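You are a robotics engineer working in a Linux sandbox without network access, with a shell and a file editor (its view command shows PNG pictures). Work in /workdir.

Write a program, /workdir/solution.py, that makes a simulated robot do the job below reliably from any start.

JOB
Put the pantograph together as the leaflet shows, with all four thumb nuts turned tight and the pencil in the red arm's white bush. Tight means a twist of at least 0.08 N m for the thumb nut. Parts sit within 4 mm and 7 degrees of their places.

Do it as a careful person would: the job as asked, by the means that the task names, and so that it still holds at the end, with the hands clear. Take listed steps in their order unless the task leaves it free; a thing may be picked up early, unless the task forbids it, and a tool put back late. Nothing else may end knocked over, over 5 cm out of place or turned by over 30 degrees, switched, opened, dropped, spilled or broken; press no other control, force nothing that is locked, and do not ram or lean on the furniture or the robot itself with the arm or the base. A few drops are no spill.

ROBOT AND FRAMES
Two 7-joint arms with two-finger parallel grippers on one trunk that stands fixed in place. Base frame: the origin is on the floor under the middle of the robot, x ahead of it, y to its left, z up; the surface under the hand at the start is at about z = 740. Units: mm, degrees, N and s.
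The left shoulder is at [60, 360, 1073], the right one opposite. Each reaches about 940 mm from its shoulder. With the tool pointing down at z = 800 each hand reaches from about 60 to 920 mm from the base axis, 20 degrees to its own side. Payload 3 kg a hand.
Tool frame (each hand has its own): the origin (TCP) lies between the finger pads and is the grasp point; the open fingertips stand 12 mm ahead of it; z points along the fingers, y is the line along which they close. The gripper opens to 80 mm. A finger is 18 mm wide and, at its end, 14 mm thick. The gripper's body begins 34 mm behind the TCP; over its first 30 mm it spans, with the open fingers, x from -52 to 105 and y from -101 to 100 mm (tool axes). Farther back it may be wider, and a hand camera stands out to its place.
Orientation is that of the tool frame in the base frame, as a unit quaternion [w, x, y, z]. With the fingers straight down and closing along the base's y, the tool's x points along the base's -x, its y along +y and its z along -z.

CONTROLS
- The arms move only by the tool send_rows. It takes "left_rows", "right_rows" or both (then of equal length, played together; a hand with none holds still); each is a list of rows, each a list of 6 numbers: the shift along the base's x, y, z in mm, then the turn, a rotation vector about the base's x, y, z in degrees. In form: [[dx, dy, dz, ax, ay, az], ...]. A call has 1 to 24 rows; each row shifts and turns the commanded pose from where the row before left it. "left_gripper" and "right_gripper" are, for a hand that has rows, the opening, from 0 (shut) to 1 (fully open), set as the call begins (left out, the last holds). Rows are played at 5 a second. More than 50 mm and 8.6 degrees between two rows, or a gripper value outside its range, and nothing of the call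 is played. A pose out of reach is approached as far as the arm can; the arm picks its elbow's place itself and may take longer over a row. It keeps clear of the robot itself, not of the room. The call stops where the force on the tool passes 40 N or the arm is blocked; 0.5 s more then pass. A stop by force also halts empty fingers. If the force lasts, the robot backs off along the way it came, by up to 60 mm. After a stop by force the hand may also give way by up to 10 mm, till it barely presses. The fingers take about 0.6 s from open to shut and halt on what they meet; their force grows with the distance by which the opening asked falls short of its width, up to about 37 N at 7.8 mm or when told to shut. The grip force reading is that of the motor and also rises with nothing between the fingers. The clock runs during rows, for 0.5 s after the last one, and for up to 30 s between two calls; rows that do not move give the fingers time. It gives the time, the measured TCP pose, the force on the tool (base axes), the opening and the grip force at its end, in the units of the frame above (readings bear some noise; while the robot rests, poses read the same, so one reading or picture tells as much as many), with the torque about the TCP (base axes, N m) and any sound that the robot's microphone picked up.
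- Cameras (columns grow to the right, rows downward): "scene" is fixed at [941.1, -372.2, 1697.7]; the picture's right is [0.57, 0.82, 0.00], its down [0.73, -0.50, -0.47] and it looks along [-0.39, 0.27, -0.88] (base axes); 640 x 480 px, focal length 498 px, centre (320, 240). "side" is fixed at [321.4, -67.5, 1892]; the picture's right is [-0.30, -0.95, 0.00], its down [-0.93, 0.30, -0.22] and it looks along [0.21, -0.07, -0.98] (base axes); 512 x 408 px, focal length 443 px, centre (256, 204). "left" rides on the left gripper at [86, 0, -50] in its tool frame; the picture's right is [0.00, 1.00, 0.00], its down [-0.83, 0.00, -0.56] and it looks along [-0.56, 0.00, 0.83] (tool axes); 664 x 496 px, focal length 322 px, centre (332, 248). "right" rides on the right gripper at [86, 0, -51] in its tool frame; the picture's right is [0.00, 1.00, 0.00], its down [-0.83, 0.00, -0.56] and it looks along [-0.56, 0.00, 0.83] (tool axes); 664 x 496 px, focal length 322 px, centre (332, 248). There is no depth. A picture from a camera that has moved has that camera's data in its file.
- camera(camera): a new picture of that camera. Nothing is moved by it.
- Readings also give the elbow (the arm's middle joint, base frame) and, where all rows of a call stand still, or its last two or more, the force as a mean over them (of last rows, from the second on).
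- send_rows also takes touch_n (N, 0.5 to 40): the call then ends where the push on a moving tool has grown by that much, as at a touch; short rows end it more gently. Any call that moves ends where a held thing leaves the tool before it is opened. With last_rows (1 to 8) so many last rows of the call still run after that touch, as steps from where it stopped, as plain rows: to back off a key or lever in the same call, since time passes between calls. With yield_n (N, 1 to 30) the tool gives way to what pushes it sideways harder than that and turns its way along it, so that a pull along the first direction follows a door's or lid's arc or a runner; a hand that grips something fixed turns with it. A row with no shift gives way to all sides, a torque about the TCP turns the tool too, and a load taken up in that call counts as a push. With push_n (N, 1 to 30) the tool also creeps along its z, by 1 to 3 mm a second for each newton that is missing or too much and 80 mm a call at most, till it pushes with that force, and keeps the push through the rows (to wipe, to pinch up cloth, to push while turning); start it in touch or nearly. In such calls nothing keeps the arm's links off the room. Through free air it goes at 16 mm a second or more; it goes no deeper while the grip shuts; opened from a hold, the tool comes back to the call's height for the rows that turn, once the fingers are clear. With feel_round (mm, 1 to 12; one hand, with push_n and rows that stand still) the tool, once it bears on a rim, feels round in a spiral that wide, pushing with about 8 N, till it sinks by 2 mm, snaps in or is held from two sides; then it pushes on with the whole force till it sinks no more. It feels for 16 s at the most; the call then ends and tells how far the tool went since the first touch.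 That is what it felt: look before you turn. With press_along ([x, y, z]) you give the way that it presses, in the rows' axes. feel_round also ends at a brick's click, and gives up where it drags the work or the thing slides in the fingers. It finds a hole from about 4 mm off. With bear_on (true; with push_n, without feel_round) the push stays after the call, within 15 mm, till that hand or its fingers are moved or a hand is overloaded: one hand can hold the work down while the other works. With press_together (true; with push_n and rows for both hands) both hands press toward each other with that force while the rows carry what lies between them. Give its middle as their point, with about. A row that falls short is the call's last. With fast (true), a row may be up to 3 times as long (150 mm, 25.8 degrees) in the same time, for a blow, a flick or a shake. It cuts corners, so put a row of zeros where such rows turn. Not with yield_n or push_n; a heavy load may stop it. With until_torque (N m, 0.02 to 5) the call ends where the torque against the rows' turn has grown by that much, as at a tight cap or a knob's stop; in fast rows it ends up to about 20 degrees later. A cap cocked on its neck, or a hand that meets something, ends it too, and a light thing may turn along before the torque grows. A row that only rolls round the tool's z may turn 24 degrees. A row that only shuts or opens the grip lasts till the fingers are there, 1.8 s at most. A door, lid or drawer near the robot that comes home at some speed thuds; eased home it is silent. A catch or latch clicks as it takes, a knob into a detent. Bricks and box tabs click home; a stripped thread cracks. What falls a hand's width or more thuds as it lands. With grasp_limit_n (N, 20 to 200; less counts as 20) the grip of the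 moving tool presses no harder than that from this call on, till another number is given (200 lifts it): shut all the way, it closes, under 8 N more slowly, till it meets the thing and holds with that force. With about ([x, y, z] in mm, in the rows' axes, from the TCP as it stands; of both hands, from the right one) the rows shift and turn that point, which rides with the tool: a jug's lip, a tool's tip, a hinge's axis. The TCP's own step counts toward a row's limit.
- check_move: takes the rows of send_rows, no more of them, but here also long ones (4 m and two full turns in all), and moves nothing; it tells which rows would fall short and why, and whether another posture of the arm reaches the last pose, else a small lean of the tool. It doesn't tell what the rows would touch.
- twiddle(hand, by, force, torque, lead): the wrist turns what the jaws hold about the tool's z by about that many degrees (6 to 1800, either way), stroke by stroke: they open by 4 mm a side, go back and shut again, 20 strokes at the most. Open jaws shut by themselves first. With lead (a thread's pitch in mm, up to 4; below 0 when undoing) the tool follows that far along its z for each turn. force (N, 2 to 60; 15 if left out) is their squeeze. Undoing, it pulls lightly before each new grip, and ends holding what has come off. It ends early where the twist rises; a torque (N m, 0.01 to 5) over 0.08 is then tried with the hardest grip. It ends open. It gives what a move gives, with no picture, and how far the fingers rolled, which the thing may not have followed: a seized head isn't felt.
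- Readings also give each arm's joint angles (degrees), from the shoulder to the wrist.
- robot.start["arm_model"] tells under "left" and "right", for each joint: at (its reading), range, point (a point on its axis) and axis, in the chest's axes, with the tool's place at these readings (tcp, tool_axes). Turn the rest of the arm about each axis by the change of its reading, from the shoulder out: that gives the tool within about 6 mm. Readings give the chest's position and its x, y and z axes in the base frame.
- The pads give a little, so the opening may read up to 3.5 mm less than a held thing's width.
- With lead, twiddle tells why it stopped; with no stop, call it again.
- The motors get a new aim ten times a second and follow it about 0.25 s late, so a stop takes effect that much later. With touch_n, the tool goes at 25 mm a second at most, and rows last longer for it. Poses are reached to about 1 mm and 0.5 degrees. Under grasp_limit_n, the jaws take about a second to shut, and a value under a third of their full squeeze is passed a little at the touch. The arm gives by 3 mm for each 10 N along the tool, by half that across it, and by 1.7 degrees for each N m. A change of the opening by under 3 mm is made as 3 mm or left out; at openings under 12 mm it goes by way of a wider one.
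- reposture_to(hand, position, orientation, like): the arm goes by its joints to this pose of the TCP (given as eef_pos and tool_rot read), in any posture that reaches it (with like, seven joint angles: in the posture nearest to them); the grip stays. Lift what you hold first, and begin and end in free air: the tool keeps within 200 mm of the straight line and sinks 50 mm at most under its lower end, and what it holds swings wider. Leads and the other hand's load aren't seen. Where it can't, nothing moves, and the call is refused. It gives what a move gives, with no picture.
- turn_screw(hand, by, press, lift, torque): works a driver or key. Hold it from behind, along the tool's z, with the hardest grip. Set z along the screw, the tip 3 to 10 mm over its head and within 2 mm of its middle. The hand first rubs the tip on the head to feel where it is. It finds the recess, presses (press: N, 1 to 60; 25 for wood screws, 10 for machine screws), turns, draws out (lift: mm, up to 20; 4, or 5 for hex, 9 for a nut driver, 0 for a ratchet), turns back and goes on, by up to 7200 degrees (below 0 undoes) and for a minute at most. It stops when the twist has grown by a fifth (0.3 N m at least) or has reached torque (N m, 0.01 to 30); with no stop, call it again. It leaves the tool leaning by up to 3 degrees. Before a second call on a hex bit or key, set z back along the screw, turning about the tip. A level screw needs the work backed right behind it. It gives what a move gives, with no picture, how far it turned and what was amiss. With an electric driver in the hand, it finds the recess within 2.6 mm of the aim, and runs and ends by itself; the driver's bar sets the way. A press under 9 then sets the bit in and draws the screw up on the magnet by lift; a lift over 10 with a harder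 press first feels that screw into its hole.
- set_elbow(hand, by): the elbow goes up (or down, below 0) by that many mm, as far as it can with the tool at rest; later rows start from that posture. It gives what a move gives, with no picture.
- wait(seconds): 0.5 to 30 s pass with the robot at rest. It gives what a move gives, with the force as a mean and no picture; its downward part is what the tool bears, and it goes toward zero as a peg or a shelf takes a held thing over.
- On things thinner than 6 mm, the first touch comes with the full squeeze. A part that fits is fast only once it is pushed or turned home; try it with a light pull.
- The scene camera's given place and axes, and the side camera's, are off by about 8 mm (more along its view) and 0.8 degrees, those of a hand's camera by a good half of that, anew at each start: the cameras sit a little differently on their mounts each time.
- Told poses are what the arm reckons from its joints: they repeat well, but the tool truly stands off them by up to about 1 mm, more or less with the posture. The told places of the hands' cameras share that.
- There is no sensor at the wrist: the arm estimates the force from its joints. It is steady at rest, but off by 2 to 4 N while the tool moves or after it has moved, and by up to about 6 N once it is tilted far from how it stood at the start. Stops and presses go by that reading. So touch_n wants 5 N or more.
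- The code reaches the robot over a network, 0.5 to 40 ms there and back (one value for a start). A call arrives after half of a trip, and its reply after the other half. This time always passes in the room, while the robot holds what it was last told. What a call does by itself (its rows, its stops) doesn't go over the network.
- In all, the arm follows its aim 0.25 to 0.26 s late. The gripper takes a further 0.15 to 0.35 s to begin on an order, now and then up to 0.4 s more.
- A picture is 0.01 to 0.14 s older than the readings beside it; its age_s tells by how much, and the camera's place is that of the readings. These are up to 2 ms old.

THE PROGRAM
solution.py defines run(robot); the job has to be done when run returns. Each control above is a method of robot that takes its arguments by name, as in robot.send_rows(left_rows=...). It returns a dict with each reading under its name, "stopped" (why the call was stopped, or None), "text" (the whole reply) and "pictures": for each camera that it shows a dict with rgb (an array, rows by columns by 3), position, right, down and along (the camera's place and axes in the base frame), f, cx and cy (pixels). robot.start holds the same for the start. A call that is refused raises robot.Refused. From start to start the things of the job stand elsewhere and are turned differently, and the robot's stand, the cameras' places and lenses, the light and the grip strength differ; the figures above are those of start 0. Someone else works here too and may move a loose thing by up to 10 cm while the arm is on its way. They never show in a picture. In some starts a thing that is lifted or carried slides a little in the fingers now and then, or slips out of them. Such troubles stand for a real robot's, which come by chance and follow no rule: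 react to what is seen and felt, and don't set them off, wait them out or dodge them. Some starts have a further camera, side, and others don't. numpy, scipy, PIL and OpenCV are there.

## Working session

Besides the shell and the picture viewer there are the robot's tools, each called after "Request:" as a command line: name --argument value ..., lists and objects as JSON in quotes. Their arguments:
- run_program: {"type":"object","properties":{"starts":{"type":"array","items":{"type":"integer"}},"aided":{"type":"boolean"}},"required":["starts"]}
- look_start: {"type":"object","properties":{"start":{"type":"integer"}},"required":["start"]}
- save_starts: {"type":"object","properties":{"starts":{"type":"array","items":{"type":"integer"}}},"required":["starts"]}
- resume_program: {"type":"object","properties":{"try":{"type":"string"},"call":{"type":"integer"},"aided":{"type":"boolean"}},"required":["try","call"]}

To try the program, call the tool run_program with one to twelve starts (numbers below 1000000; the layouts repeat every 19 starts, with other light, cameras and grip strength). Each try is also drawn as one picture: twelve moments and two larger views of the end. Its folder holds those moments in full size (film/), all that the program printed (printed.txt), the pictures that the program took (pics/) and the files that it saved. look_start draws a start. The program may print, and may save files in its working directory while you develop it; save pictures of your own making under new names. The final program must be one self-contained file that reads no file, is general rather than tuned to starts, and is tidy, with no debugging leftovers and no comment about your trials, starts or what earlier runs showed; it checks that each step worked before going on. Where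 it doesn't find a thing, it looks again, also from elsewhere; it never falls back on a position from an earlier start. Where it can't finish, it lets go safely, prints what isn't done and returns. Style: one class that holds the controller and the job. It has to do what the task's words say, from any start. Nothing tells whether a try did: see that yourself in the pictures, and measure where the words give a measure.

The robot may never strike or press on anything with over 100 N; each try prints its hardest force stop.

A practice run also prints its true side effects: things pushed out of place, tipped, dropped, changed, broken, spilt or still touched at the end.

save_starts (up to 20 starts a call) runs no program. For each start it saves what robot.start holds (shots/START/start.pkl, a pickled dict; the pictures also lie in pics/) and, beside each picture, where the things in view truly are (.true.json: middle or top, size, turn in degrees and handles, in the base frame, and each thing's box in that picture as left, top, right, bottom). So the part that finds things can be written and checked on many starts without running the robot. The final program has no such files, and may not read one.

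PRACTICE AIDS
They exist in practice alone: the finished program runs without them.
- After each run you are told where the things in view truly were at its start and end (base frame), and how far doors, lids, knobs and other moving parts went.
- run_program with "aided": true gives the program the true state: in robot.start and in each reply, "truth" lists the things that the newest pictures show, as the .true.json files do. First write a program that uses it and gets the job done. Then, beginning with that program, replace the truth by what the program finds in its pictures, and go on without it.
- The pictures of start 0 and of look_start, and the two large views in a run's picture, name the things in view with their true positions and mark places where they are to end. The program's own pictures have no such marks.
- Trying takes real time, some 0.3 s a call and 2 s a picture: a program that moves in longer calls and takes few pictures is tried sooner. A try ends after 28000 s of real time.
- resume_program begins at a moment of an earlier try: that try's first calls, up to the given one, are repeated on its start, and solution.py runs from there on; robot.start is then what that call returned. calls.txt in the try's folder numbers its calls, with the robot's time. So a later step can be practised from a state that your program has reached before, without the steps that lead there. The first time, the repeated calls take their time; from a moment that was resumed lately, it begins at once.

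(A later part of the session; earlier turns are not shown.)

View /workdir/view/m.png

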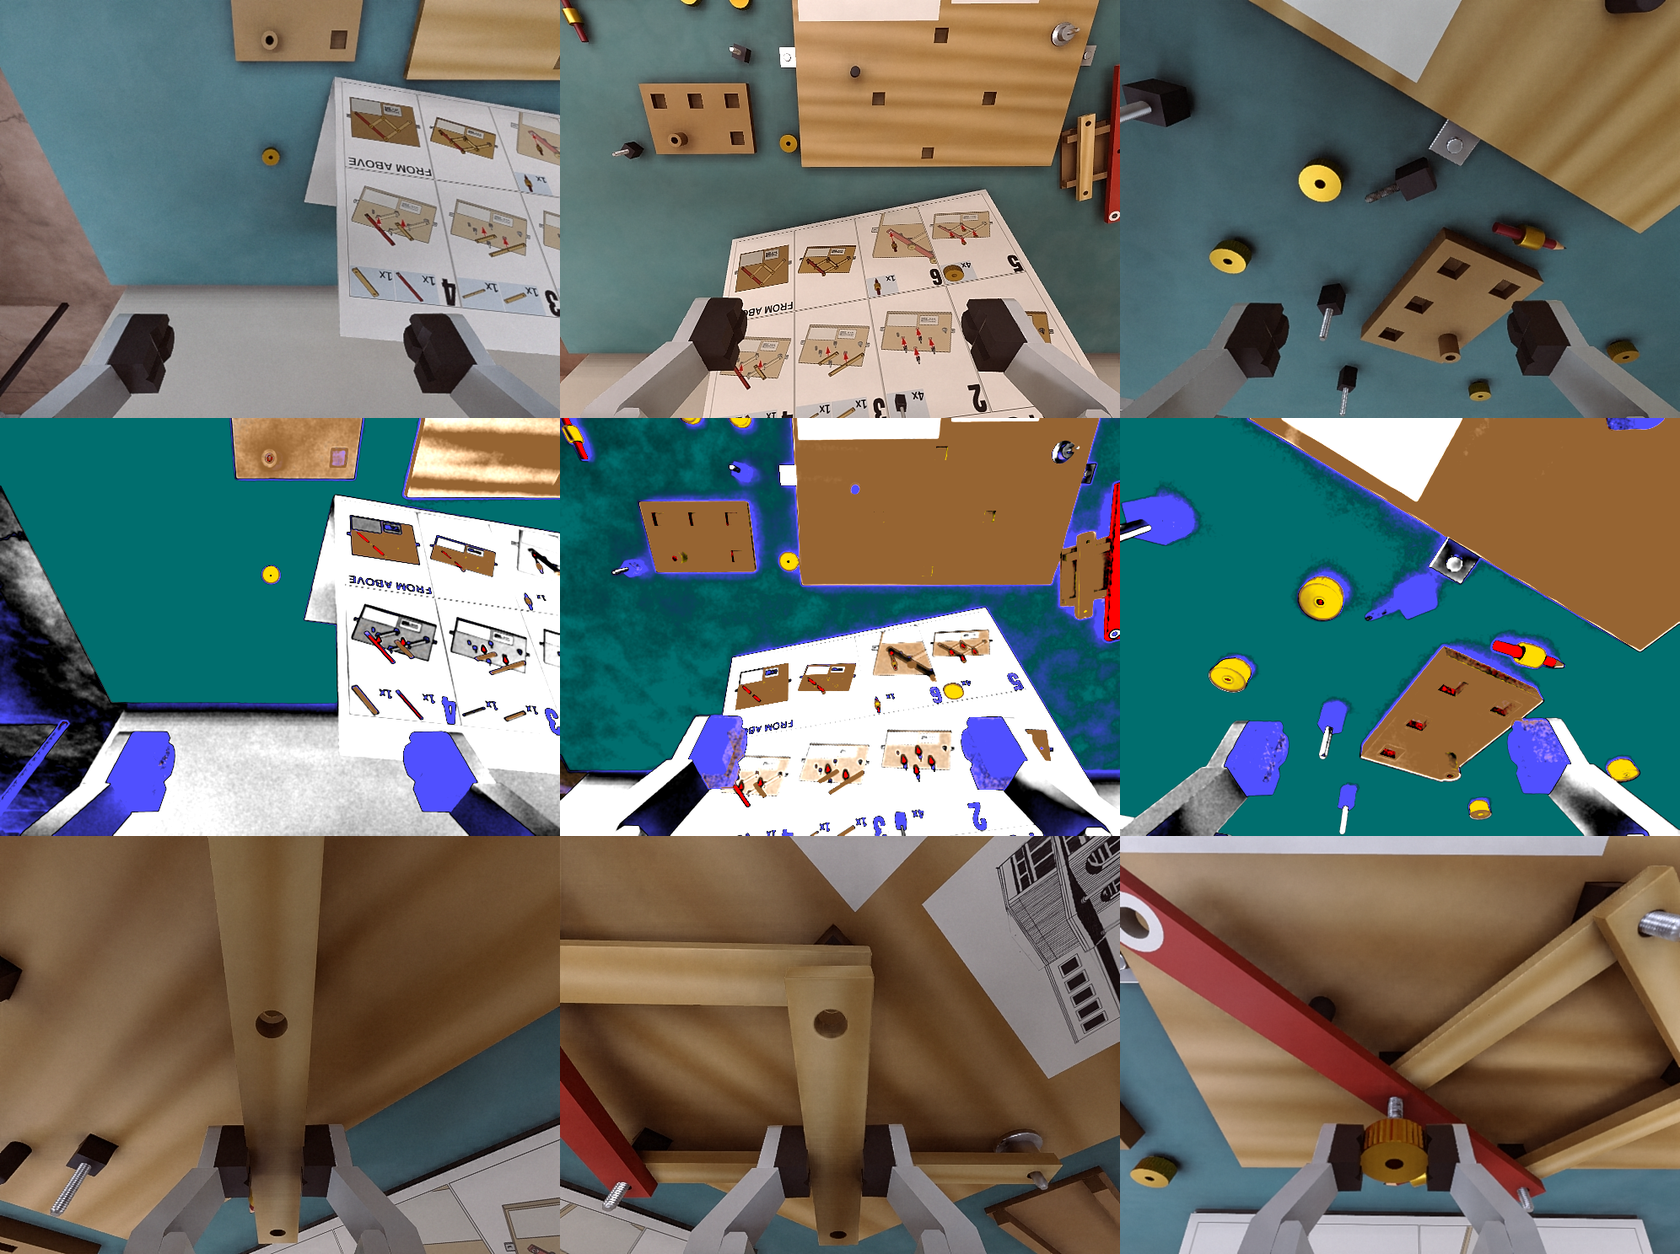

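```bash
cd /workdir && ls -la . src && cat src/1_head.py
```

```text
.:
total 47500
drwxr-xr-x  8 agent agent     4096 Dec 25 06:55 .
drwxr-xr-x 22 root  root      4096 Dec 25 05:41 ..
-rw-r--r--  1 agent agent      423 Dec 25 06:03 ba.pkl
-rw-r--r--  1 agent agent     2364 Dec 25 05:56 ba.py
-rw-r--r--  1 agent agent     2296 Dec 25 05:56 ba2.py
-rw-r--r--  1 agent agent      451 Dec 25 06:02 ba3.py
-rw-r--r--  1 agent agent      423 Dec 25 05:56 ba_joint.pkl
-rw-r--r--  1 agent agent      423 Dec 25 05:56 ba_view.pkl
-rw-r--r--  1 agent agent     3134 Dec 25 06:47 collect_tail.py
-rw-r--r--  1 agent agent      288 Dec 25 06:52 data.py
-rw-r--r--  1 agent agent     2228 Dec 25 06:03 exp_base.py
-rw-r--r--  1 agent agent 48522473 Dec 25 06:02 log_tool.pkl
-rw-r--r--  1 agent agent      696 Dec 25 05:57 m2.py
-rw-r--r--  1 agent agent      944 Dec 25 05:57 meas.py
-rw-r--r--  1 agent agent      655 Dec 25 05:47 montage.py
drwxr-xr-x  2 agent agent     4096 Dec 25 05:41 pics
drwxr-xr-x 23 agent agent     4096 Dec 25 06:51 runs
drwxr-xr-x 21 agent agent     4096 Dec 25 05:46 shots
-rw-r--r--  1 agent agent    12862 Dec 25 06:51 solution.py
drwxr-xr-x  2 agent agent     4096 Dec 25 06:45 src
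drwxr-xr-x  3 agent agent     4096 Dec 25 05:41 start0
-rw-r--r--  1 agent agent     1436 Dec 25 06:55 t1.py
drwxr-xr-x  2 agent agent     4096 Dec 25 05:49 view
-rw-r--r--  1 agent agent     2540 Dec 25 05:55 vis.py

src:
total 24
drwxr-xr-x 2 agent agent 4096 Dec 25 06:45 .
drwxr-xr-x 8 agent agent 4096 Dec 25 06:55 ..
-rw-r--r-- 1 agent agent 4131 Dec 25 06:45 1_head.py
-rw-r--r-- 1 agent agent 7280 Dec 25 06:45 3_motion.py
"""Assembles the pantograph of the leaflet: studs, two layers of arms, thumb nuts, pencil.

Lengths are in mm and angles in degrees. A tool pose is the vector
[x, y, z, lean about x, lean about y, yaw]; at zero lean and yaw the fingers point
straight down and the hand camera is on the robot's side.
"""
from itertools import product
from types import SimpleNamespace

import cv2
import numpy as np
from scipy.ndimage import map_coordinates
from scipy.optimize import least_squares
from scipy.spatial.transform import Rotation

# The robot.
SIDE = {"left": 1, "right": -1}
OTHER = {"left": "right", "right": "left"}
DOWN = np.diag([-1.0, 1.0, -1.0])
UP = np.array([0.0, 0.0, 1.0])
FULL_OPENING = 80.0
FINGERTIP = 12.0
CAMERA_PLACE = np.array([86.0, 0.0, -50.5])
CAMERA_AXES = Rotation.from_matrix(
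    [[0.0, -0.827, -0.562], [1.0, 0.0, 0.0], [0.0, -0.562, 0.827]]).as_matrix()
WRIST_BACK, WRIST_ASIDE, LONGEST_REACH, SHORTEST_REACH = 207.0, 88.0, 708.0, 250.0
HAND_BOXES = [((-24, -102, -100), (24, 102, -34)), ((-53, -19, -81), (-28, 19, -41)),
              ((64, -22, -84), (107, 22, -46)), ((-62, -98, -160), (62, 98, -108)),
              ((-58, -58, -290), (58, 58, -160))]
FINGER_BOXES = [((-9.5, 0, -8), (9.5, 14.5, 12)), ((-10, 0, -18), (10, 21, -8)),
                ((-11, 0, -34), (11, 27, -18))]
TABLE_HEIGHT = 740.0

# The board, in its own frame: origin on top of the nearest pocket, x away from the papers.
BOARD_THICKNESS = 14.0
LINK = 105.0
POCKETS = {"near": (0.0, 0.0), "left": (73.48, 75.0), "far": (146.97, 0.0), "right": (73.48, -75.0)}
PIVOT, BUSH, POST = (0.0, 150.0), (0.0, -150.0), (36.7, -112.5)
BOARD_OUTLINE = (-133.0, 167.0, -185.0, 185.0)
PAPERS = [(-127.0, -15.9, -177.9, -5.9), (-107.0, -32.9, 7.4, 112.5)]
POCKET_HALF, POCKET_DEPTH = 8.35, 9.0

# The loose things.
BLOCK_HALF, BLOCK_HEIGHT, STUD_HEIGHT, PIN_RADIUS = 8.0, 21.0, 46.0, 3.0
NUT_RADIUS, NUT_HEIGHT, NUT_BORE = 12.4, 14.0, 3.1
ARM_HALF, ARM_THICKNESS, ARM_END, ARM_BORE = 9.0, 7.0, 11.0, 3.4
LEAFLET_HALF, LEAFLET_LENGTH, LEAFLET_SLOPE = 210.0, 297.0, 62.0


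def turn(vector):
    """Rotation matrix of a rotation vector."""
    return Rotation.from_rotvec(np.radians(vector)).as_matrix()


def turn_z(angle):
    return turn([0.0, 0.0, angle])


def heading(vector):
    return float(np.degrees(np.arctan2(vector[1], vector[0])))


def wrap(angle, period=360.0):
    return (angle + period / 2) % period - period / 2


def unit(vector):
    return np.asarray(vector, float) / np.linalg.norm(vector, axis=-1, keepdims=True)


def pose_at(place, yaw=0.0, lean=(0.0, 0.0)):
    return np.array([*place, *lean, yaw], float)


def axes_of(pose):
    return turn([pose[3], pose[4], 0.0]) @ turn_z(pose[5]) @ DOWN


def shifted(pose, shift):
    return pose + np.r_[shift, 0.0, 0.0, 0.0]


def lean_of(direction):
    """The lean that takes straight down to this direction."""
    axis = np.cross(-UP, unit(direction))
    sine = np.linalg.norm(axis)
    return axis[:2] * np.degrees(np.arctan2(sine, -unit(direction)[2])) / max(sine, 1e-9)


def pose_of(place, axes, near_yaw):
    lean = lean_of(axes[:, 2])
    yaw = heading(-(turn([*lean, 0.0]).T @ axes)[:, 0])
    return pose_at(place, near_yaw + wrap(yaw - near_yaw), lean)


def box_surface(low, high, spacing):
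    ticks = [np.linspace(a, b, int(np.ceil((b - a) / spacing)) + 1) for a, b in zip(low, high)]
    points = np.stack(np.meshgrid(*ticks), -1).reshape(-1, 3)
    return points[(np.isclose(points, low) | np.isclose(points, high)).any(1)]


def solid(origin, axes, low, high):
    """A box, given by two corners in a frame."""
    low, high = np.array(low, float), np.array(high, float)
    return SimpleNamespace(centre=origin + axes @ (low + high) / 2, axes=axes, half=(high - low) / 2)


def distance_to(box, points):
    beyond = np.abs((points - box.centre) @ box.axes) - box.half
    return np.linalg.norm(np.maximum(beyond, 0), axis=-1) + np.minimum(beyond.max(-1), 0)


HAND_POINTS = np.vstack([box_surface(low, high, 12 if high[2] > -100 else 25) for low, high in HAND_BOXES])
FINGER_POINTS = np.vstack([box_surface(low, high, 4) for low, high in FINGER_BOXES])
```

```bash
cd /workdir && cat src/3_motion.py && cat vis.py && cat data.py && cat t1.py && cat montage.py
```

```text
class PantographJob:
    """The controller of both arms and the job that they do."""

    def __init__(self, robot):
        self.robot = robot
        self.reading = robot.start
        chest = np.array(robot.start["chest position"], float)
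        self.shoulder = {hand: chest + robot.start["arm_model"][hand]["point"][0] for hand in SIDE}
        self.bias = {hand: [np.zeros(3)] for hand in SIDE}
        self.mount = {hand: np.zeros(6) for hand in SIDE}
        self.white = {hand: np.ones(3) for hand in SIDE}
        self.held = {hand: None for hand in SIDE}
        self.table = TABLE_HEIGHT
        self.board = self.leaflet = self.holder = self.rest = None
        self.loose, self.fitted = [], []

    # ------------------------------------------------------------------ moving

    def pose(self, hand):
        w, x, y, z = self.reading[hand + "_tool_rot"]
        place = self.reading[hand + "_eef_pos"] + np.mean(self.bias[hand][-12:], axis=0)
        near_yaw = heading(place - self.shoulder[hand]) + SIDE[hand] * self.reading[hand + "_joint angles"][6]
        return pose_of(place, Rotation.from_quat([x, y, z, w]).as_matrix(), near_yaw)

    def opening(self, hand):
        return self.reading[hand + "_opening"]

    def send(self, hand, rows, opening=None, **options):
        """Plays rows; returns why they were stopped, or None."""
        if opening is not None:
            options[hand + "_gripper"] = float(np.clip(opening / FULL_OPENING, 0, 1))
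        rows = np.round(rows, 3).tolist()
        for first in range(0, len(rows), 24):
            self.reading = self.robot.send_rows(**{hand + "_rows": rows[first:first + 24]}, **options)
            if self.reading["stopped"]:
                break
        return self.reading["stopped"]

    def set_fingers(self, hand, opening):
        self.send(hand, [np.zeros(6)], opening)

    def move(self, hand, *goals, step=36.0, **options):
        """Moves through poses in straight lines; returns why it was stopped, or None."""
        rows, last = [], self.pose(hand)
        for goal in goals:
            change = goal - last
            count = int(np.ceil(max(np.linalg.norm(change[:3]) / step, np.linalg.norm(change[3:]) / 7.5, 1e-6)))
            path = np.linspace(last, goal, count + 1)
            rows += [np.r_[b[:3] - a[:3], Rotation.from_matrix(axes_of(b) @ axes_of(a).T).as_rotvec(degrees=True)]
                     for a, b in zip(path, path[1:])]
            last = goal
        return self.send(hand, rows + [np.zeros(6)], **options)

    def miss(self, hand, goal):
        """How far the tool is off a pose; a degree counts as two millimetres."""
        change = goal - self.pose(hand)
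        return max(np.linalg.norm(change[:3]), 2 * np.linalg.norm(change[3:]))

    def settle(self, hand, goal, within=0.6):
        """Corrects the last bit that the joints' friction leaves."""
        for _ in range(4):
            if self.miss(hand, goal) < within or self.move(hand, goal, step=10):
                break
        return self.miss(hand, goal) < 3

    def strain(self, hand, pose):
        """Grows from 0 in an easy posture to 1 at the limits of reach and wrist turn."""
        along = axes_of(pose)[:, 2]
        outward = pose[:3] - WRIST_BACK * along - self.shoulder[hand]
        wrist = outward - WRIST_ASIDE * unit(outward - along * (outward @ along))
        reach = np.linalg.norm(wrist)
        wrist_turn = SIDE[hand] * (pose[5] - heading(outward))
        return max(0.0, 1 - (LONGEST_REACH - reach) / 90, 1 - (reach - SHORTEST_REACH) / 60,
                   1 - (148 - abs(wrist_turn + 45)) / 50)

    def clearance(self, hand, pose, opening, obstacles, load=None):
        """Least distance of the fingers, a load and (with a margin) the hand from the obstacles."""
        axes = axes_of(pose)
        finger = FINGER_POINTS + [0, opening / 2, 0]
        near = np.vstack([finger, finger * [1, -1, 1]] + ([] if load is None else [load])) @ axes.T + pose[:3]
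        wrist = pose[:3] - WRIST_BACK * axes[:, 2]
        forearm = wrist + np.outer(np.arange(60, 361, 50), unit(self.shoulder[hand] - wrist))
        body = np.vstack([HAND_POINTS @ axes.T + pose[:3], forearm - 60 * UP,
                          forearm + 60 * np.cross(unit(forearm[1] - forearm[0]), UP),
                          forearm - 60 * np.cross(unit(forearm[1] - forearm[0]), UP)])
        least = min(60.0, body[:, 2].min() - self.table - 4)
        for points, margin in ((near, 0.0), (body, 4.0)):
            low, high = points.min(0), points.max(0)
            for box in obstacles:
                extent = np.abs(box.axes) @ box.half
                if np.maximum(low - box.centre - extent, box.centre - extent - high).max() < least + margin:
                    least = min(least, distance_to(box, points).min() - margin)
        return least

    def route(self, hand, goal):
        """Poses that lead to the goal over the things on the table and clear of the leaflet."""
        start, obstacles = self.pose(hand), self.obstacles()
        load = self.held[hand].points if self.held[hand] else None
        opening = self.opening(hand)

        def room(pose):
            return self.clearance(hand, pose, opening, obstacles, load) if self.strain(hand, pose) < 1.3 else -1.0

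        wanted = min(12.0, room(start) - 1, room(goal) - 1)
        top = max(start[2], goal[2])
        best, best_room = None, -np.inf
        for back, height in product((0, 70, 150, 260), (None, top, top + 45, self.table + 330)):
            way = self.detour(start, goal, back, height)
            least = np.inf
            for a, b in zip([start] + way, way):
                count = int(max(np.linalg.norm((b - a)[:3]) / 20, np.linalg.norm((b - a)[3:]) / 10)) + 2
                least = min([least] + [room(pose) for pose in np.linspace(a, b, count)[1:]])
                if least < min(wanted, best_room):
                    break
            if least >= wanted:
                return way
            if least > best_room:
                best, best_room = way, least
        return best if best_room > 1 else None

    @staticmethod
    def detour(start, goal, back, height):
        """Corners of a way that rises to a height and draws back toward the robot."""
        sides = []
        for end in (start, goal):
            corners = []
            if height is not None and height > end[2] + 1:
                end = shifted(end, [0, 0, height - end[2]])
                corners.append(end)
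            if back and end[0] > 390:
                corners.append(shifted(end, [-min(back, end[0] - 380), 0, 0]))
            sides.append(corners)
        return sides[0] + sides[1][::-1] + [goal]

    def travel(self, hand, goal, opening=None):
        """Goes to a pose in free air; tells whether the hand got there."""
        if self.miss(hand, goal) > 3:
            way = self.route(hand, goal)
            if way is None or self.move(hand, *way, opening=opening):
                return False
        elif opening is not None and abs(opening - self.opening(hand)) > 3:
            self.set_fingers(hand, opening)
        return self.settle(hand, goal, within=2.0)

    def park(self, hand):
        return self.travel(hand, pose_at([380, SIDE[hand] * 500, self.table + 240]))
import numpy as np, cv2, pickle
from scipy.spatial.transform import Rotation as Rot
from scipy.optimize import least_squares
from scipy.ndimage import map_coordinates
from PIL import Image
np.set_printoptions(precision=2,suppress=True,linewidth=200)
def q2R(q): return Rot.from_quat([q[1],q[2],q[3],q[0]]).as_matrix()
def Rz(a): return Rot.from_euler('z',a,degrees=True).as_matrix()
class Cam:
    def __init__(s,pic,corr=np.zeros(8)):
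        R=np.array([pic['right'],pic['down'],pic['along']],float).T
        R=Rot.from_matrix(R).as_matrix()
        s.p=np.array(pic['position'],float)+R@corr[:3]; s.R=R@Rot.from_rotvec(np.radians(corr[3:6])).as_matrix()
        s.f=pic['f']*(1+(corr[6]/100 if len(corr)>6 else 0)); s.k=corr[7]/100 if len(corr)>7 else 0
        s.c=np.array([pic['cx'],pic['cy']])-0.5; s.rgb=pic['rgb']
    def px(s,P):
        q=(np.asarray(P,float)-s.p)@s.R; n=q[...,:2]/q[...,2:]
        return s.f*n*(1+s.k*(n**2).sum(-1,keepdims=True))+s.c
    def ray(s,uv):
        n=(np.asarray(uv,float)-s.c)/s.f
        return np.concatenate([n,np.ones(n.shape[:-1]+(1,))],-1)@s.R.T
    def at(s,uv,z):
        d=s.ray(uv); return s.p+d*((z-s.p[2])/d[...,2:])
    def warp(s,o,eu,ev,nu,nv):
        g=np.array(o,float)+np.arange(nu)[None,:,None]*np.array(eu,float)+np.arange(nv)[:,None,None]*np.array(ev,float)
        m=s.px(g).astype(np.float32); return cv2.remap(s.rgb,m[...,0],m[...,1],cv2.INTER_CUBIC)
def edges(cam,P,T,rng=4):
    u=cam.px(P); t=cam.px(P+0.1*T)-u; t/=np.linalg.norm(t,axis=1,keepdims=True); n=np.c_[t[:,1],-t[:,0]]
    s=np.arange(-rng-1,rng+1.01,.5); g=u[:,None,None]+s[None,:,None,None]*n[:,None,None]+np.array([-1,0,1])[None,None,:,None]*t[:,None,None]
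    im=cam.rgb.astype(np.float32)
    pr=np.stack([map_coordinates(im[...,c],[g[...,1],g[...,0]],order=1) for c in range(3)],-1).mean(2)
    d=np.linalg.norm(pr[:,3:]-pr[:,:-3],axis=-1); sm=(s[3:]+s[:-3])/2
    k=d[:,1:-1].argmax(1)+1; i=np.arange(len(k)); a,b,c=d[i,k-1],d[i,k],d[i,k+1]
    off=sm[k]+.5*np.clip(.5*(a-c)/np.minimum(a-2*b+c,-1e-6),-1,1)
    H,W=im.shape[:2]
    ok=(b>15)&(u[:,0]>8)&(u[:,0]<W-8)&(u[:,1]>8)&(u[:,1]<H-8)&(b>=a)&(b>=c)
    return u+off[:,None]*n,n,ok
def grid(im,step,o,res,lab=True):
    im=im.copy()
    for i in range(0,im.shape[1],step):
        cv2.line(im,(i,0),(i,6),(0,255,0),1); cv2.putText(im,'%g'%(o[0]+i*res[0]),(i+1,16),0,.33,(0,255,0),1)
    for i in range(0,im.shape[0],step):
        cv2.line(im,(0,i),(6,i),(0,255,0),1); cv2.putText(im,'%g'%(o[1]+i*res[1]),(8,i+4),0,.33,(0,255,0),1)
    return im
import pickle,glob,numpy as np
from PIL import Image
from montage import montage
np.set_printoptions(precision=2,suppress=True,linewidth=200)
def sets(): 
    for f in sorted(glob.glob('runs/01[01]_start*/log.pkl')): yield int(f.split('start')[1].split('/')[0]),pickle.load(open(f,'rb'))
from data import *
import cv2
def ramp(x,a,b): return np.clip((x-a)/(b-a),0,1)
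def colour_maps(rgb):
    smooth = cv2.GaussianBlur(rgb, (0, 0), 0.8)
    red, green, blue = np.moveaxis(np.log(smooth + 4), -1, 0)
    warm, yellow = red - green, green - blue
    light = smooth.max(-1) / np.median(smooth.max(-1))
    grey = ramp(warm, -0.22, -0.1) * ramp(warm, 0.6, 0.42) * ramp(yellow, 0.36, 0.22)
    return {"table": ramp(warm, -0.12, -0.26),
            "brass": ramp(yellow, 0.7, 0.95) * ramp(warm, 0.8, 0.6),
            "red": ramp(warm, 0.55, 0.85) * ramp(yellow, 0.6, 0.4),
            "wood": ramp(yellow, 0.16, 0.28) * ramp(yellow, 0.95, 0.7) * ramp(warm, 0.0, 0.08) * ramp(warm, 0.7, 0.55),
            "white": grey * ramp(warm, 0.25, 0.16) * ramp(light, 0.9, 1.15),
            "black": grey * ramp(light, 0.85, 0.6)}
COL=dict(table=(0,110,110),brass=(255,220,0),red=(255,0,0),wood=(150,100,50),white=(255,255,255),black=(80,80,255))
def paint(rgb):
    m=colour_maps(rgb.astype(np.float32)); return np.clip(sum(m[k][...,None]*np.array(c) for k,c in COL.items()),0,255).astype(np.uint8)
if __name__=='__main__':
  S=dict(sets()); L6=pickle.load(open('runs/006_start0/log.pkl','rb')); L7=pickle.load(open('runs/007_start0/log.pkl','rb'))
  ims=[S[34]['log'][3],S[20]['log'][1],S[27]['log'][20],L6[1],L6[10],L7[1]]
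  ims=[l['pic']['rgb'] for l in ims]
  montage(ims[:3]+[paint(i) for i in ims[:3]]+ims[3:],'view/m.png',3,560)
import sys
from PIL import Image, ImageDraw
def montage(paths,out,cols,w=None,labels=None,crop=None):
    ims=[Image.open(p).convert('RGB') if isinstance(p,str) else Image.fromarray(p) for p in paths]
    if crop: ims=[i.crop(crop) for i in ims]
    if w: ims=[i.resize((w,int(i.height*w/i.width)),Image.LANCZOS) for i in ims]
    W=max(i.width for i in ims);H=max(i.height for i in ims)
    rows=(len(ims)+cols-1)//cols
    M=Image.new('RGB',(W*cols,H*rows))
    for k,i in enumerate(ims):
        M.paste(i,((k%cols)*W,(k//cols)*H))
        if labels: ImageDraw.Draw(M).text(((k%cols)*W+3,(k//cols)*H+3),str(labels[k]),fill=(255,255,0))
    M.save(out)
```

```bash
cd /workdir && cat collect_tail.py && cat exp_base.py && cat ba2.py && ls start0/pics && cat start0/pics/000_right.json | head -50 && python -c "
import json;d=json.load(open('shots/8/pics/000_scene.true.json'));print(json.dumps(d)[:3000])"
```

```text
    def obstacles(self): return self.obs
    def note(self):
        for t in self.reading.get('truth',[])+self.extra:
            self.truth[(t['name'],tuple(t['centre']))]=t
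    def snap(self,hand,tag,**k):
        c=self.robot.camera(camera=hand); self.extra=c.get('truth',[]); self.note()
        pic=dict(c['pictures'][hand]); 
        self.log.append(dict(hand=hand,tag=tag,pic=pic,truth=self.extra,read={a:b for a,b in self.reading.items() if a not in('pictures','text','truth')},**k))
    def run(self):
        import pickle
        self.log=[]; self.truth={}; self.extra=[]; self.obs=[]; self.note()
        for h in SIDE:
            s=SIDE[h]; p=self.pose(h); p[2]=1085
            self.move(h,p,pose_at([660,s*360,1085])); self.snap(h,'survey')
            if h=='left': self.move(h,pose_at([560,60,1085],0,(0,12))); self.snap(h,'survey')
            self.move(h,pose_at([510,s*330,1080],0,(0,20))); self.snap(h,'survey')
        things=list(self.truth.values()); get=lambda n:[t for t in things if t['name']==n]
        hc=np.array(get('stud holder')[0]['centre']); T=np.array([round((hc[0]-13)/50)*50+13-100,round((hc[1]+45)/50)*50-45+325,754.])
        lf=get('leaflet')[0]; R=turn_z(lf['yaw']+90); o=np.array([*lf['centre'][:2],740])-R[:,0]*97
        self.obs=[solid(o,R@turn([0,-LEAFLET_SLOPE,0]),(0,-212,-150),(302,212,0)),solid(T,np.eye(3),(-140,-190,-14),(170,190,45))]
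        for h in SIDE:
            s=SIDE[h]
            for yaw,tilt,d in [(0,0,215),(-50*s,5,230),(0,28,230),(45*s,5,230)]:
                for back in range(0,200,15):
                    R=turn_z(yaw)@turn([0,tilt,0])@DOWN; tg=T+[35-back,0,0]
                    q=pose_of(tg-R@CAMERA_AXES[:,2]*d-R@CAMERA_PLACE,R,yaw)
                    if self.strain(h,q)<.9 and self.clearance(h,q,80,self.obs)>15: break
                if self.travel(h,q): self.snap(h,'board')
                else: print('no travel',h,q,self.pose(h),self.reading['stopped'])
            for t in things:
                if ('arm' in t['name'])!=(h=='left') or t['name'] in('leaflet','arm rest','stud holder'): continue
                c=np.array(t['centre']); best=None
                for yaw,lean,back in product(range(-90,91,30),(0,15,30),(0,40)):
                    if h=='left': yaw+=t['yaw']
                    d=unit([*(c-self.shoulder[h])[:2],0]); l=lean_of(d*np.sin(np.radians(lean))-UP*np.cos(np.radians(lean)))
                    q=pose_at([0,0,0],yaw,l); q[:3]=np.r_[c[:2],c[2] if h=='left' else 750]-axes_of(q)[:,2]*100-d*back
                    cost=lean+back+(abs(yaw-t['yaw']) if h=='left' else np.random.rand()*10)
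                    if (best is None or cost<best[0]) and self.strain(h,q)<.95 and self.clearance(h,q,80,self.obs)>8: best=(cost,q)
                if best is None: print('none',t['name'],c); continue
                if self.travel(h,best[1]): self.snap(h,'close',thing=t)
                else: print('no travel',h,np.round(best[1]),np.round(self.pose(h)),self.reading['stopped'])
            self.park(h)
        pickle.dump(dict(log=self.log,T=T,things=things),open('log.pkl','wb'))
def run(robot): PantographJob(robot).run()
import numpy as np, pickle
from scipy.spatial.transform import Rotation as Rot
np.set_printoptions(precision=2,suppress=True,linewidth=200)
CAM_P=np.array([86,0,-50.5]); 
CAM_R=np.array([[0,1,0],[-0.827,0,-0.562],[-0.562,0,0.827]]).T
DOWN=np.diag([-1.,1,-1])
def q2R(q): return Rot.from_quat([q[1],q[2],q[3],q[0]]).as_matrix()
def Rz(a): return Rot.from_euler('z',a,degrees=True).as_matrix()
def Ry(a): return Rot.from_euler('y',a,degrees=True).as_matrix()
def Rx(a): return Rot.from_euler('x',a,degrees=True).as_matrix()
class J:
    def __init__(s,robot):
        s.r=robot; s.last=robot.start; s.log=[]
        if 'left_eef_pos' not in s.last: s.wait()
    def pose(s,h): return np.array(s.last[h+'_eef_pos'],float),q2R(s.last[h+'_tool_rot'])
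    def wait(s,t=.5): s.last=s.r.wait(seconds=t)
    def go(s,h,p,R,step=45,grip=None,**k):
        p0,R0=s.pose(h); d=np.array(p)-p0; rv=np.degrees(Rot.from_matrix(R@R0.T).as_rotvec())
        n=int(max(1,np.ceil(np.linalg.norm(d)/step),np.ceil(np.linalg.norm(rv)/8)))
        rows=[list(d/n)+list(rv/n)]*n
        if grip is not None: k[h+'_gripper']=grip/80
        while rows:
            s.last=s.r.send_rows(**{h+'_rows':rows[:24]},**k); rows=rows[24:]
        if np.linalg.norm(np.array(s.last[h+"_eef_pos"])-p)>3 or s.last['stopped']: print(h,np.round(p),s.last[h+"_eef_pos"],s.last["stopped"])
    def grip(s,h,w,n=1,**k):
        s.last=s.r.send_rows(**{h+'_rows':[[0]*6]*n,h+'_gripper':w/80},**k)
    def snap(s,h,tag=''):
        c=s.r.camera(camera=h)
        s.log.append(dict(hand=h,tag=tag,pic=c['pictures'][h],read={k:v for k,v in s.last.items() if k not in('pictures',)}))
    def look(s,h,target,dist,R,tag=''):
        al=R@CAM_R[:,2]; c=np.array(target)-al*dist
        s.go(h,c-R@CAM_P,R); s.wait(); s.snap(h,tag)
    def save(s): pickle.dump(s.log,open('log.pkl','wb'))
    def show(s,h,t=''):
        l=s.last; p,R=s.pose(h)
        print(t,p,np.degrees(Rot.from_matrix(R@DOWN.T).as_rotvec()),'F',l[h+'_ft_force'],'T',l[h+'_ft_torque'],'o',l[h+'_opening'],l[h+'_grip_force'],'t',l['time_s'],(l['stopped'] or '')[:130].replace('stopped in ','').replace('the force on the tool changed by as much as was asked; the commanded pose now lies on the row','TOUCH'))
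from vis import *
import sys
src=open('ba.py').read().split('x=run(x,[0')[0]; exec(src)
x=pickle.load(open('ba.pkl','rb'))
AM=pickle.load(open('shots/0/start.pkl','rb'))['arm_model']
def fk(h,q):
    m=AM[h]; R=np.eye(3); t=np.array([0,0,1073.]); ax=[];pt=[]
    for a,p,q0,qi in zip(m['axis'],m['point'],m['at'],q):
        a=np.array(a)/np.linalg.norm(a); p=np.array(p); ax.append(R@a); pt.append(R@p+t)
        Ri=Rot.from_rotvec(a*np.radians(qi-q0)).as_matrix(); t=t+R@(p-Ri@p); R=R@Ri
    return np.array(ax),np.array(pt),R@m['tcp']+t
def cam_of(l,c,dq=None,dp=None):
    cam=Cam(l['pic'],c)
    if dq is not None:
        ax,pt=l['fk'][:2]; d=np.radians(dq)[:,None]
        cam.p=cam.p+(d*np.cross(ax,cam.p-pt)).sum(0); cam.R=Rot.from_rotvec((d*ax).sum(0)).as_matrix()@cam.R
    if dp is not None:
        cam.p=cam.p+dp[:3]; cam.R=Rot.from_rotvec(np.radians(dp[3:])).as_matrix()@cam.R
    return cam
for l in V: l['fk']=fk(l['hand'],l['read'][l['hand']+'_joint angles'])
print('fk err',[np.round(np.linalg.norm(l['fk'][2]-l['read'][l['hand']+'_eef_pos']),1).item() for l in V])
n0=len(x)
for mode in ('joint','view'):
  y=np.r_[x,np.zeros(14 if mode=='joint' else 6*len(V))]
  def cams(y):
    g,b,c=unpack(y[:n0]); e=y[n0:]
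    if mode=='joint': return [cam_of(l,c[l['hand']],dq=e[:7] if l['hand']=='right' else e[7:]) for l in V]
    return [cam_of(l,c[l['hand']],dp=e[6*i:6*i+6]) for i,l in enumerate(V)]
  for rng in (4,3,2):
    g,b,c=unpack(y[:n0]); P,T=model(g); Pw=P@Rz(b[3]).T+b[:3]; Tw=T@Rz(b[3]).T
    M=[]
    for cam in cams(y):
        m,n,ok=edges(cam,Pw,Tw,rng); M.append((m,n,ok&~fingers(m)))
    def res(y,split=False):
        g,b,c=unpack(y[:n0]); P,T=model(g); Pw=P@Rz(b[3]).T+b[:3]
        r=[((cam.px(Pw[ok])-m[ok])*n[ok]).sum(1) for cam,(m,n,ok) in zip(cams(y),M)]
        e=y[n0:]
        pri=e/.1*.2 if mode=='joint' else e/np.tile([.5]*3+[.1]*3,len(V))*.2
        return r if split else np.concatenate(r+[pri,y[[10,11,18,19]]*30])
    y=least_squares(res,y,loss='cauchy',f_scale=rng/6,max_nfev=15).x
  print(mode,'med',[round(float(np.median(np.abs(r))),2) for r in res(y,True)])
  g,b,c=unpack(y[:n0]); print(b,c,{k:round(float(v),2) for k,v in g.items()})
  print(y[n0:].reshape(-1,7 if mode=='joint' else 6))
  pickle.dump(y[:n0],open('ba_%s.pkl'%mode,'wb'))
000_left.json
000_left.png
000_right.json
000_right.png
000_scene.json
000_scene.png
000_side.json
000_side.png
{"position": [411.9, -415.8, 1144.5], "right": [-0.0014, 1.0, -0.0015], "down": [0.8263, 0.0019, 0.5631], "along": [0.5631, -0.0005, -0.8263], "f": 321.5, "cx": 332.0, "cy": 248.0, "age_s": 0.025}{"time_s": 0.0, "things": [{"name": "joint stud", "centre": [689.0, -402.0, 763.0], "size": [16.0, 16.0, 46.0], "yaw": 90.0, "tilt": 0, "foot_top_z": [740.0, 786.0], "box": [314, 385, 327, 405]}, {"name": "joint stud", "centre": [487.0, -170.0, 763.0], "size": [16.0, 16.0, 46.0], "yaw": 104.0, "tilt": 0, "foot_top_z": [740.0, 786.0], "box": [278, 250, 289, 268]}, {"name": "joint stud", "centre": [622.0, -277.0, 763.0], "size":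 [16.0, 16.0, 46.0], "yaw": 42.0, "tilt": 0, "foot_top_z": [740.0, 786.0], "box": [313, 312, 324, 332]}, {"name": "joint stud", "centre": [619.0, -156.0, 748.0], "size": [16.0, 16.0, 46.0], "yaw": 23.0, "tilt": 90, "foot_top_z": [740.0, 756.0], "box": [334, 271, 356, 285]}, {"name": "long plain arm", "centre": [532.0, 435.0, 758.0], "size": [232.0, 18.0, 7.0], "yaw": -5.0, "tilt": 0, "foot_top_z": [755.0, 762.0], "box": [366, 110, 445, 137]}, {"name": "short arm", "centre": [529.0, 391.0, 758.0], "size": [127.0, 18.0, 7.0], "yaw": -5.0, "tilt": 0, "foot_top_z": [755.0, 762.0], "box": [376, 121, 421, 139]}, {"name": "short arm", "centre": [522.0, 304.0, 758.0], "size": [127.0, 18.0, 7.0], "yaw": -5.0, "tilt": 0, "foot_top_z": [755.0, 762.0], "box": [361, 137, 407, 156]}, {"name": "long red arm", "centre": [525.0, 347.0, 758.0], "size": [232.0, 18.0, 7.0], "yaw": -5.0, "tilt": 0, "foot_top_z": [755.0, 762.0], "box": [351, 123, 433, 154]}, {"name": "weighted pencil", "centre": [724.0, -146.0, 748.0], "size": [16.0, 16.0, 60.0], "yaw": -80.0, "tilt": 91, "foot_top_z": [738.0, 757.0], "box": [380, 290, 411, 300]}, {"name": "thumb nut", "centre": [538.0, -269.0, 747.0], "size": [25.0, 24.0, 14.0], "yaw": -73.0, "tilt": 0, "foot_top_z": [740.0, 754.0], "box": [274, 299, 288, 313]}, {"name": "thumb nut", "centre": [845.0, -359.0, 747.0], "size": [25.0, 24.0, 14.0], "yaw": -18.0, "tilt": 0, "foot_top_z": [740.0, 754.0], "box": [412, 407, 429, 425]}, {"name": "thumb nut", "centre": [575.0, -174.0, 747.0], "size": [25.0, 24.0, 14.0], "yaw": -24.0, "tilt": 0, "foot_top_z": [740.0, 754.0], "box": [315, 272, 327, 285]}, {"name": "thumb nut", "centre": [918.0, -215.0, 747.0], "size": [25.0, 24.0, 14.0], "yaw": 71.0, "tilt": 0, "foot_top_z": [740.0, 754.0], "box": [479, 354, 496, 370]},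 {"name": "stud holder", "centre": [713.0, -245.0, 756.0], "size": [144.0, 94.0, 32.0], "yaw": -90.0, "tilt": 0, "foot_top_z": [740.0, 772.0], "box": [331, 293, 409, 375]}, {"name": "leaflet", "centre": [927.0, 120.0, 873.0], "size": [420.0, 193.0, 265.0], "yaw": -74.0, "tilt": 0, "foot_top_z": [740.0, 1005.0], "box": [477, 87, 635, 331]}, {"name": "arm rest", "centre": [527.0, 369.0, 747.0], "size": [176.0, 90.0, 15.0], "yaw": -95.0, "tilt": 0, "foot_top_z": [740.0, 755.0], "box": [364, 117, 420, 160]}]}
```

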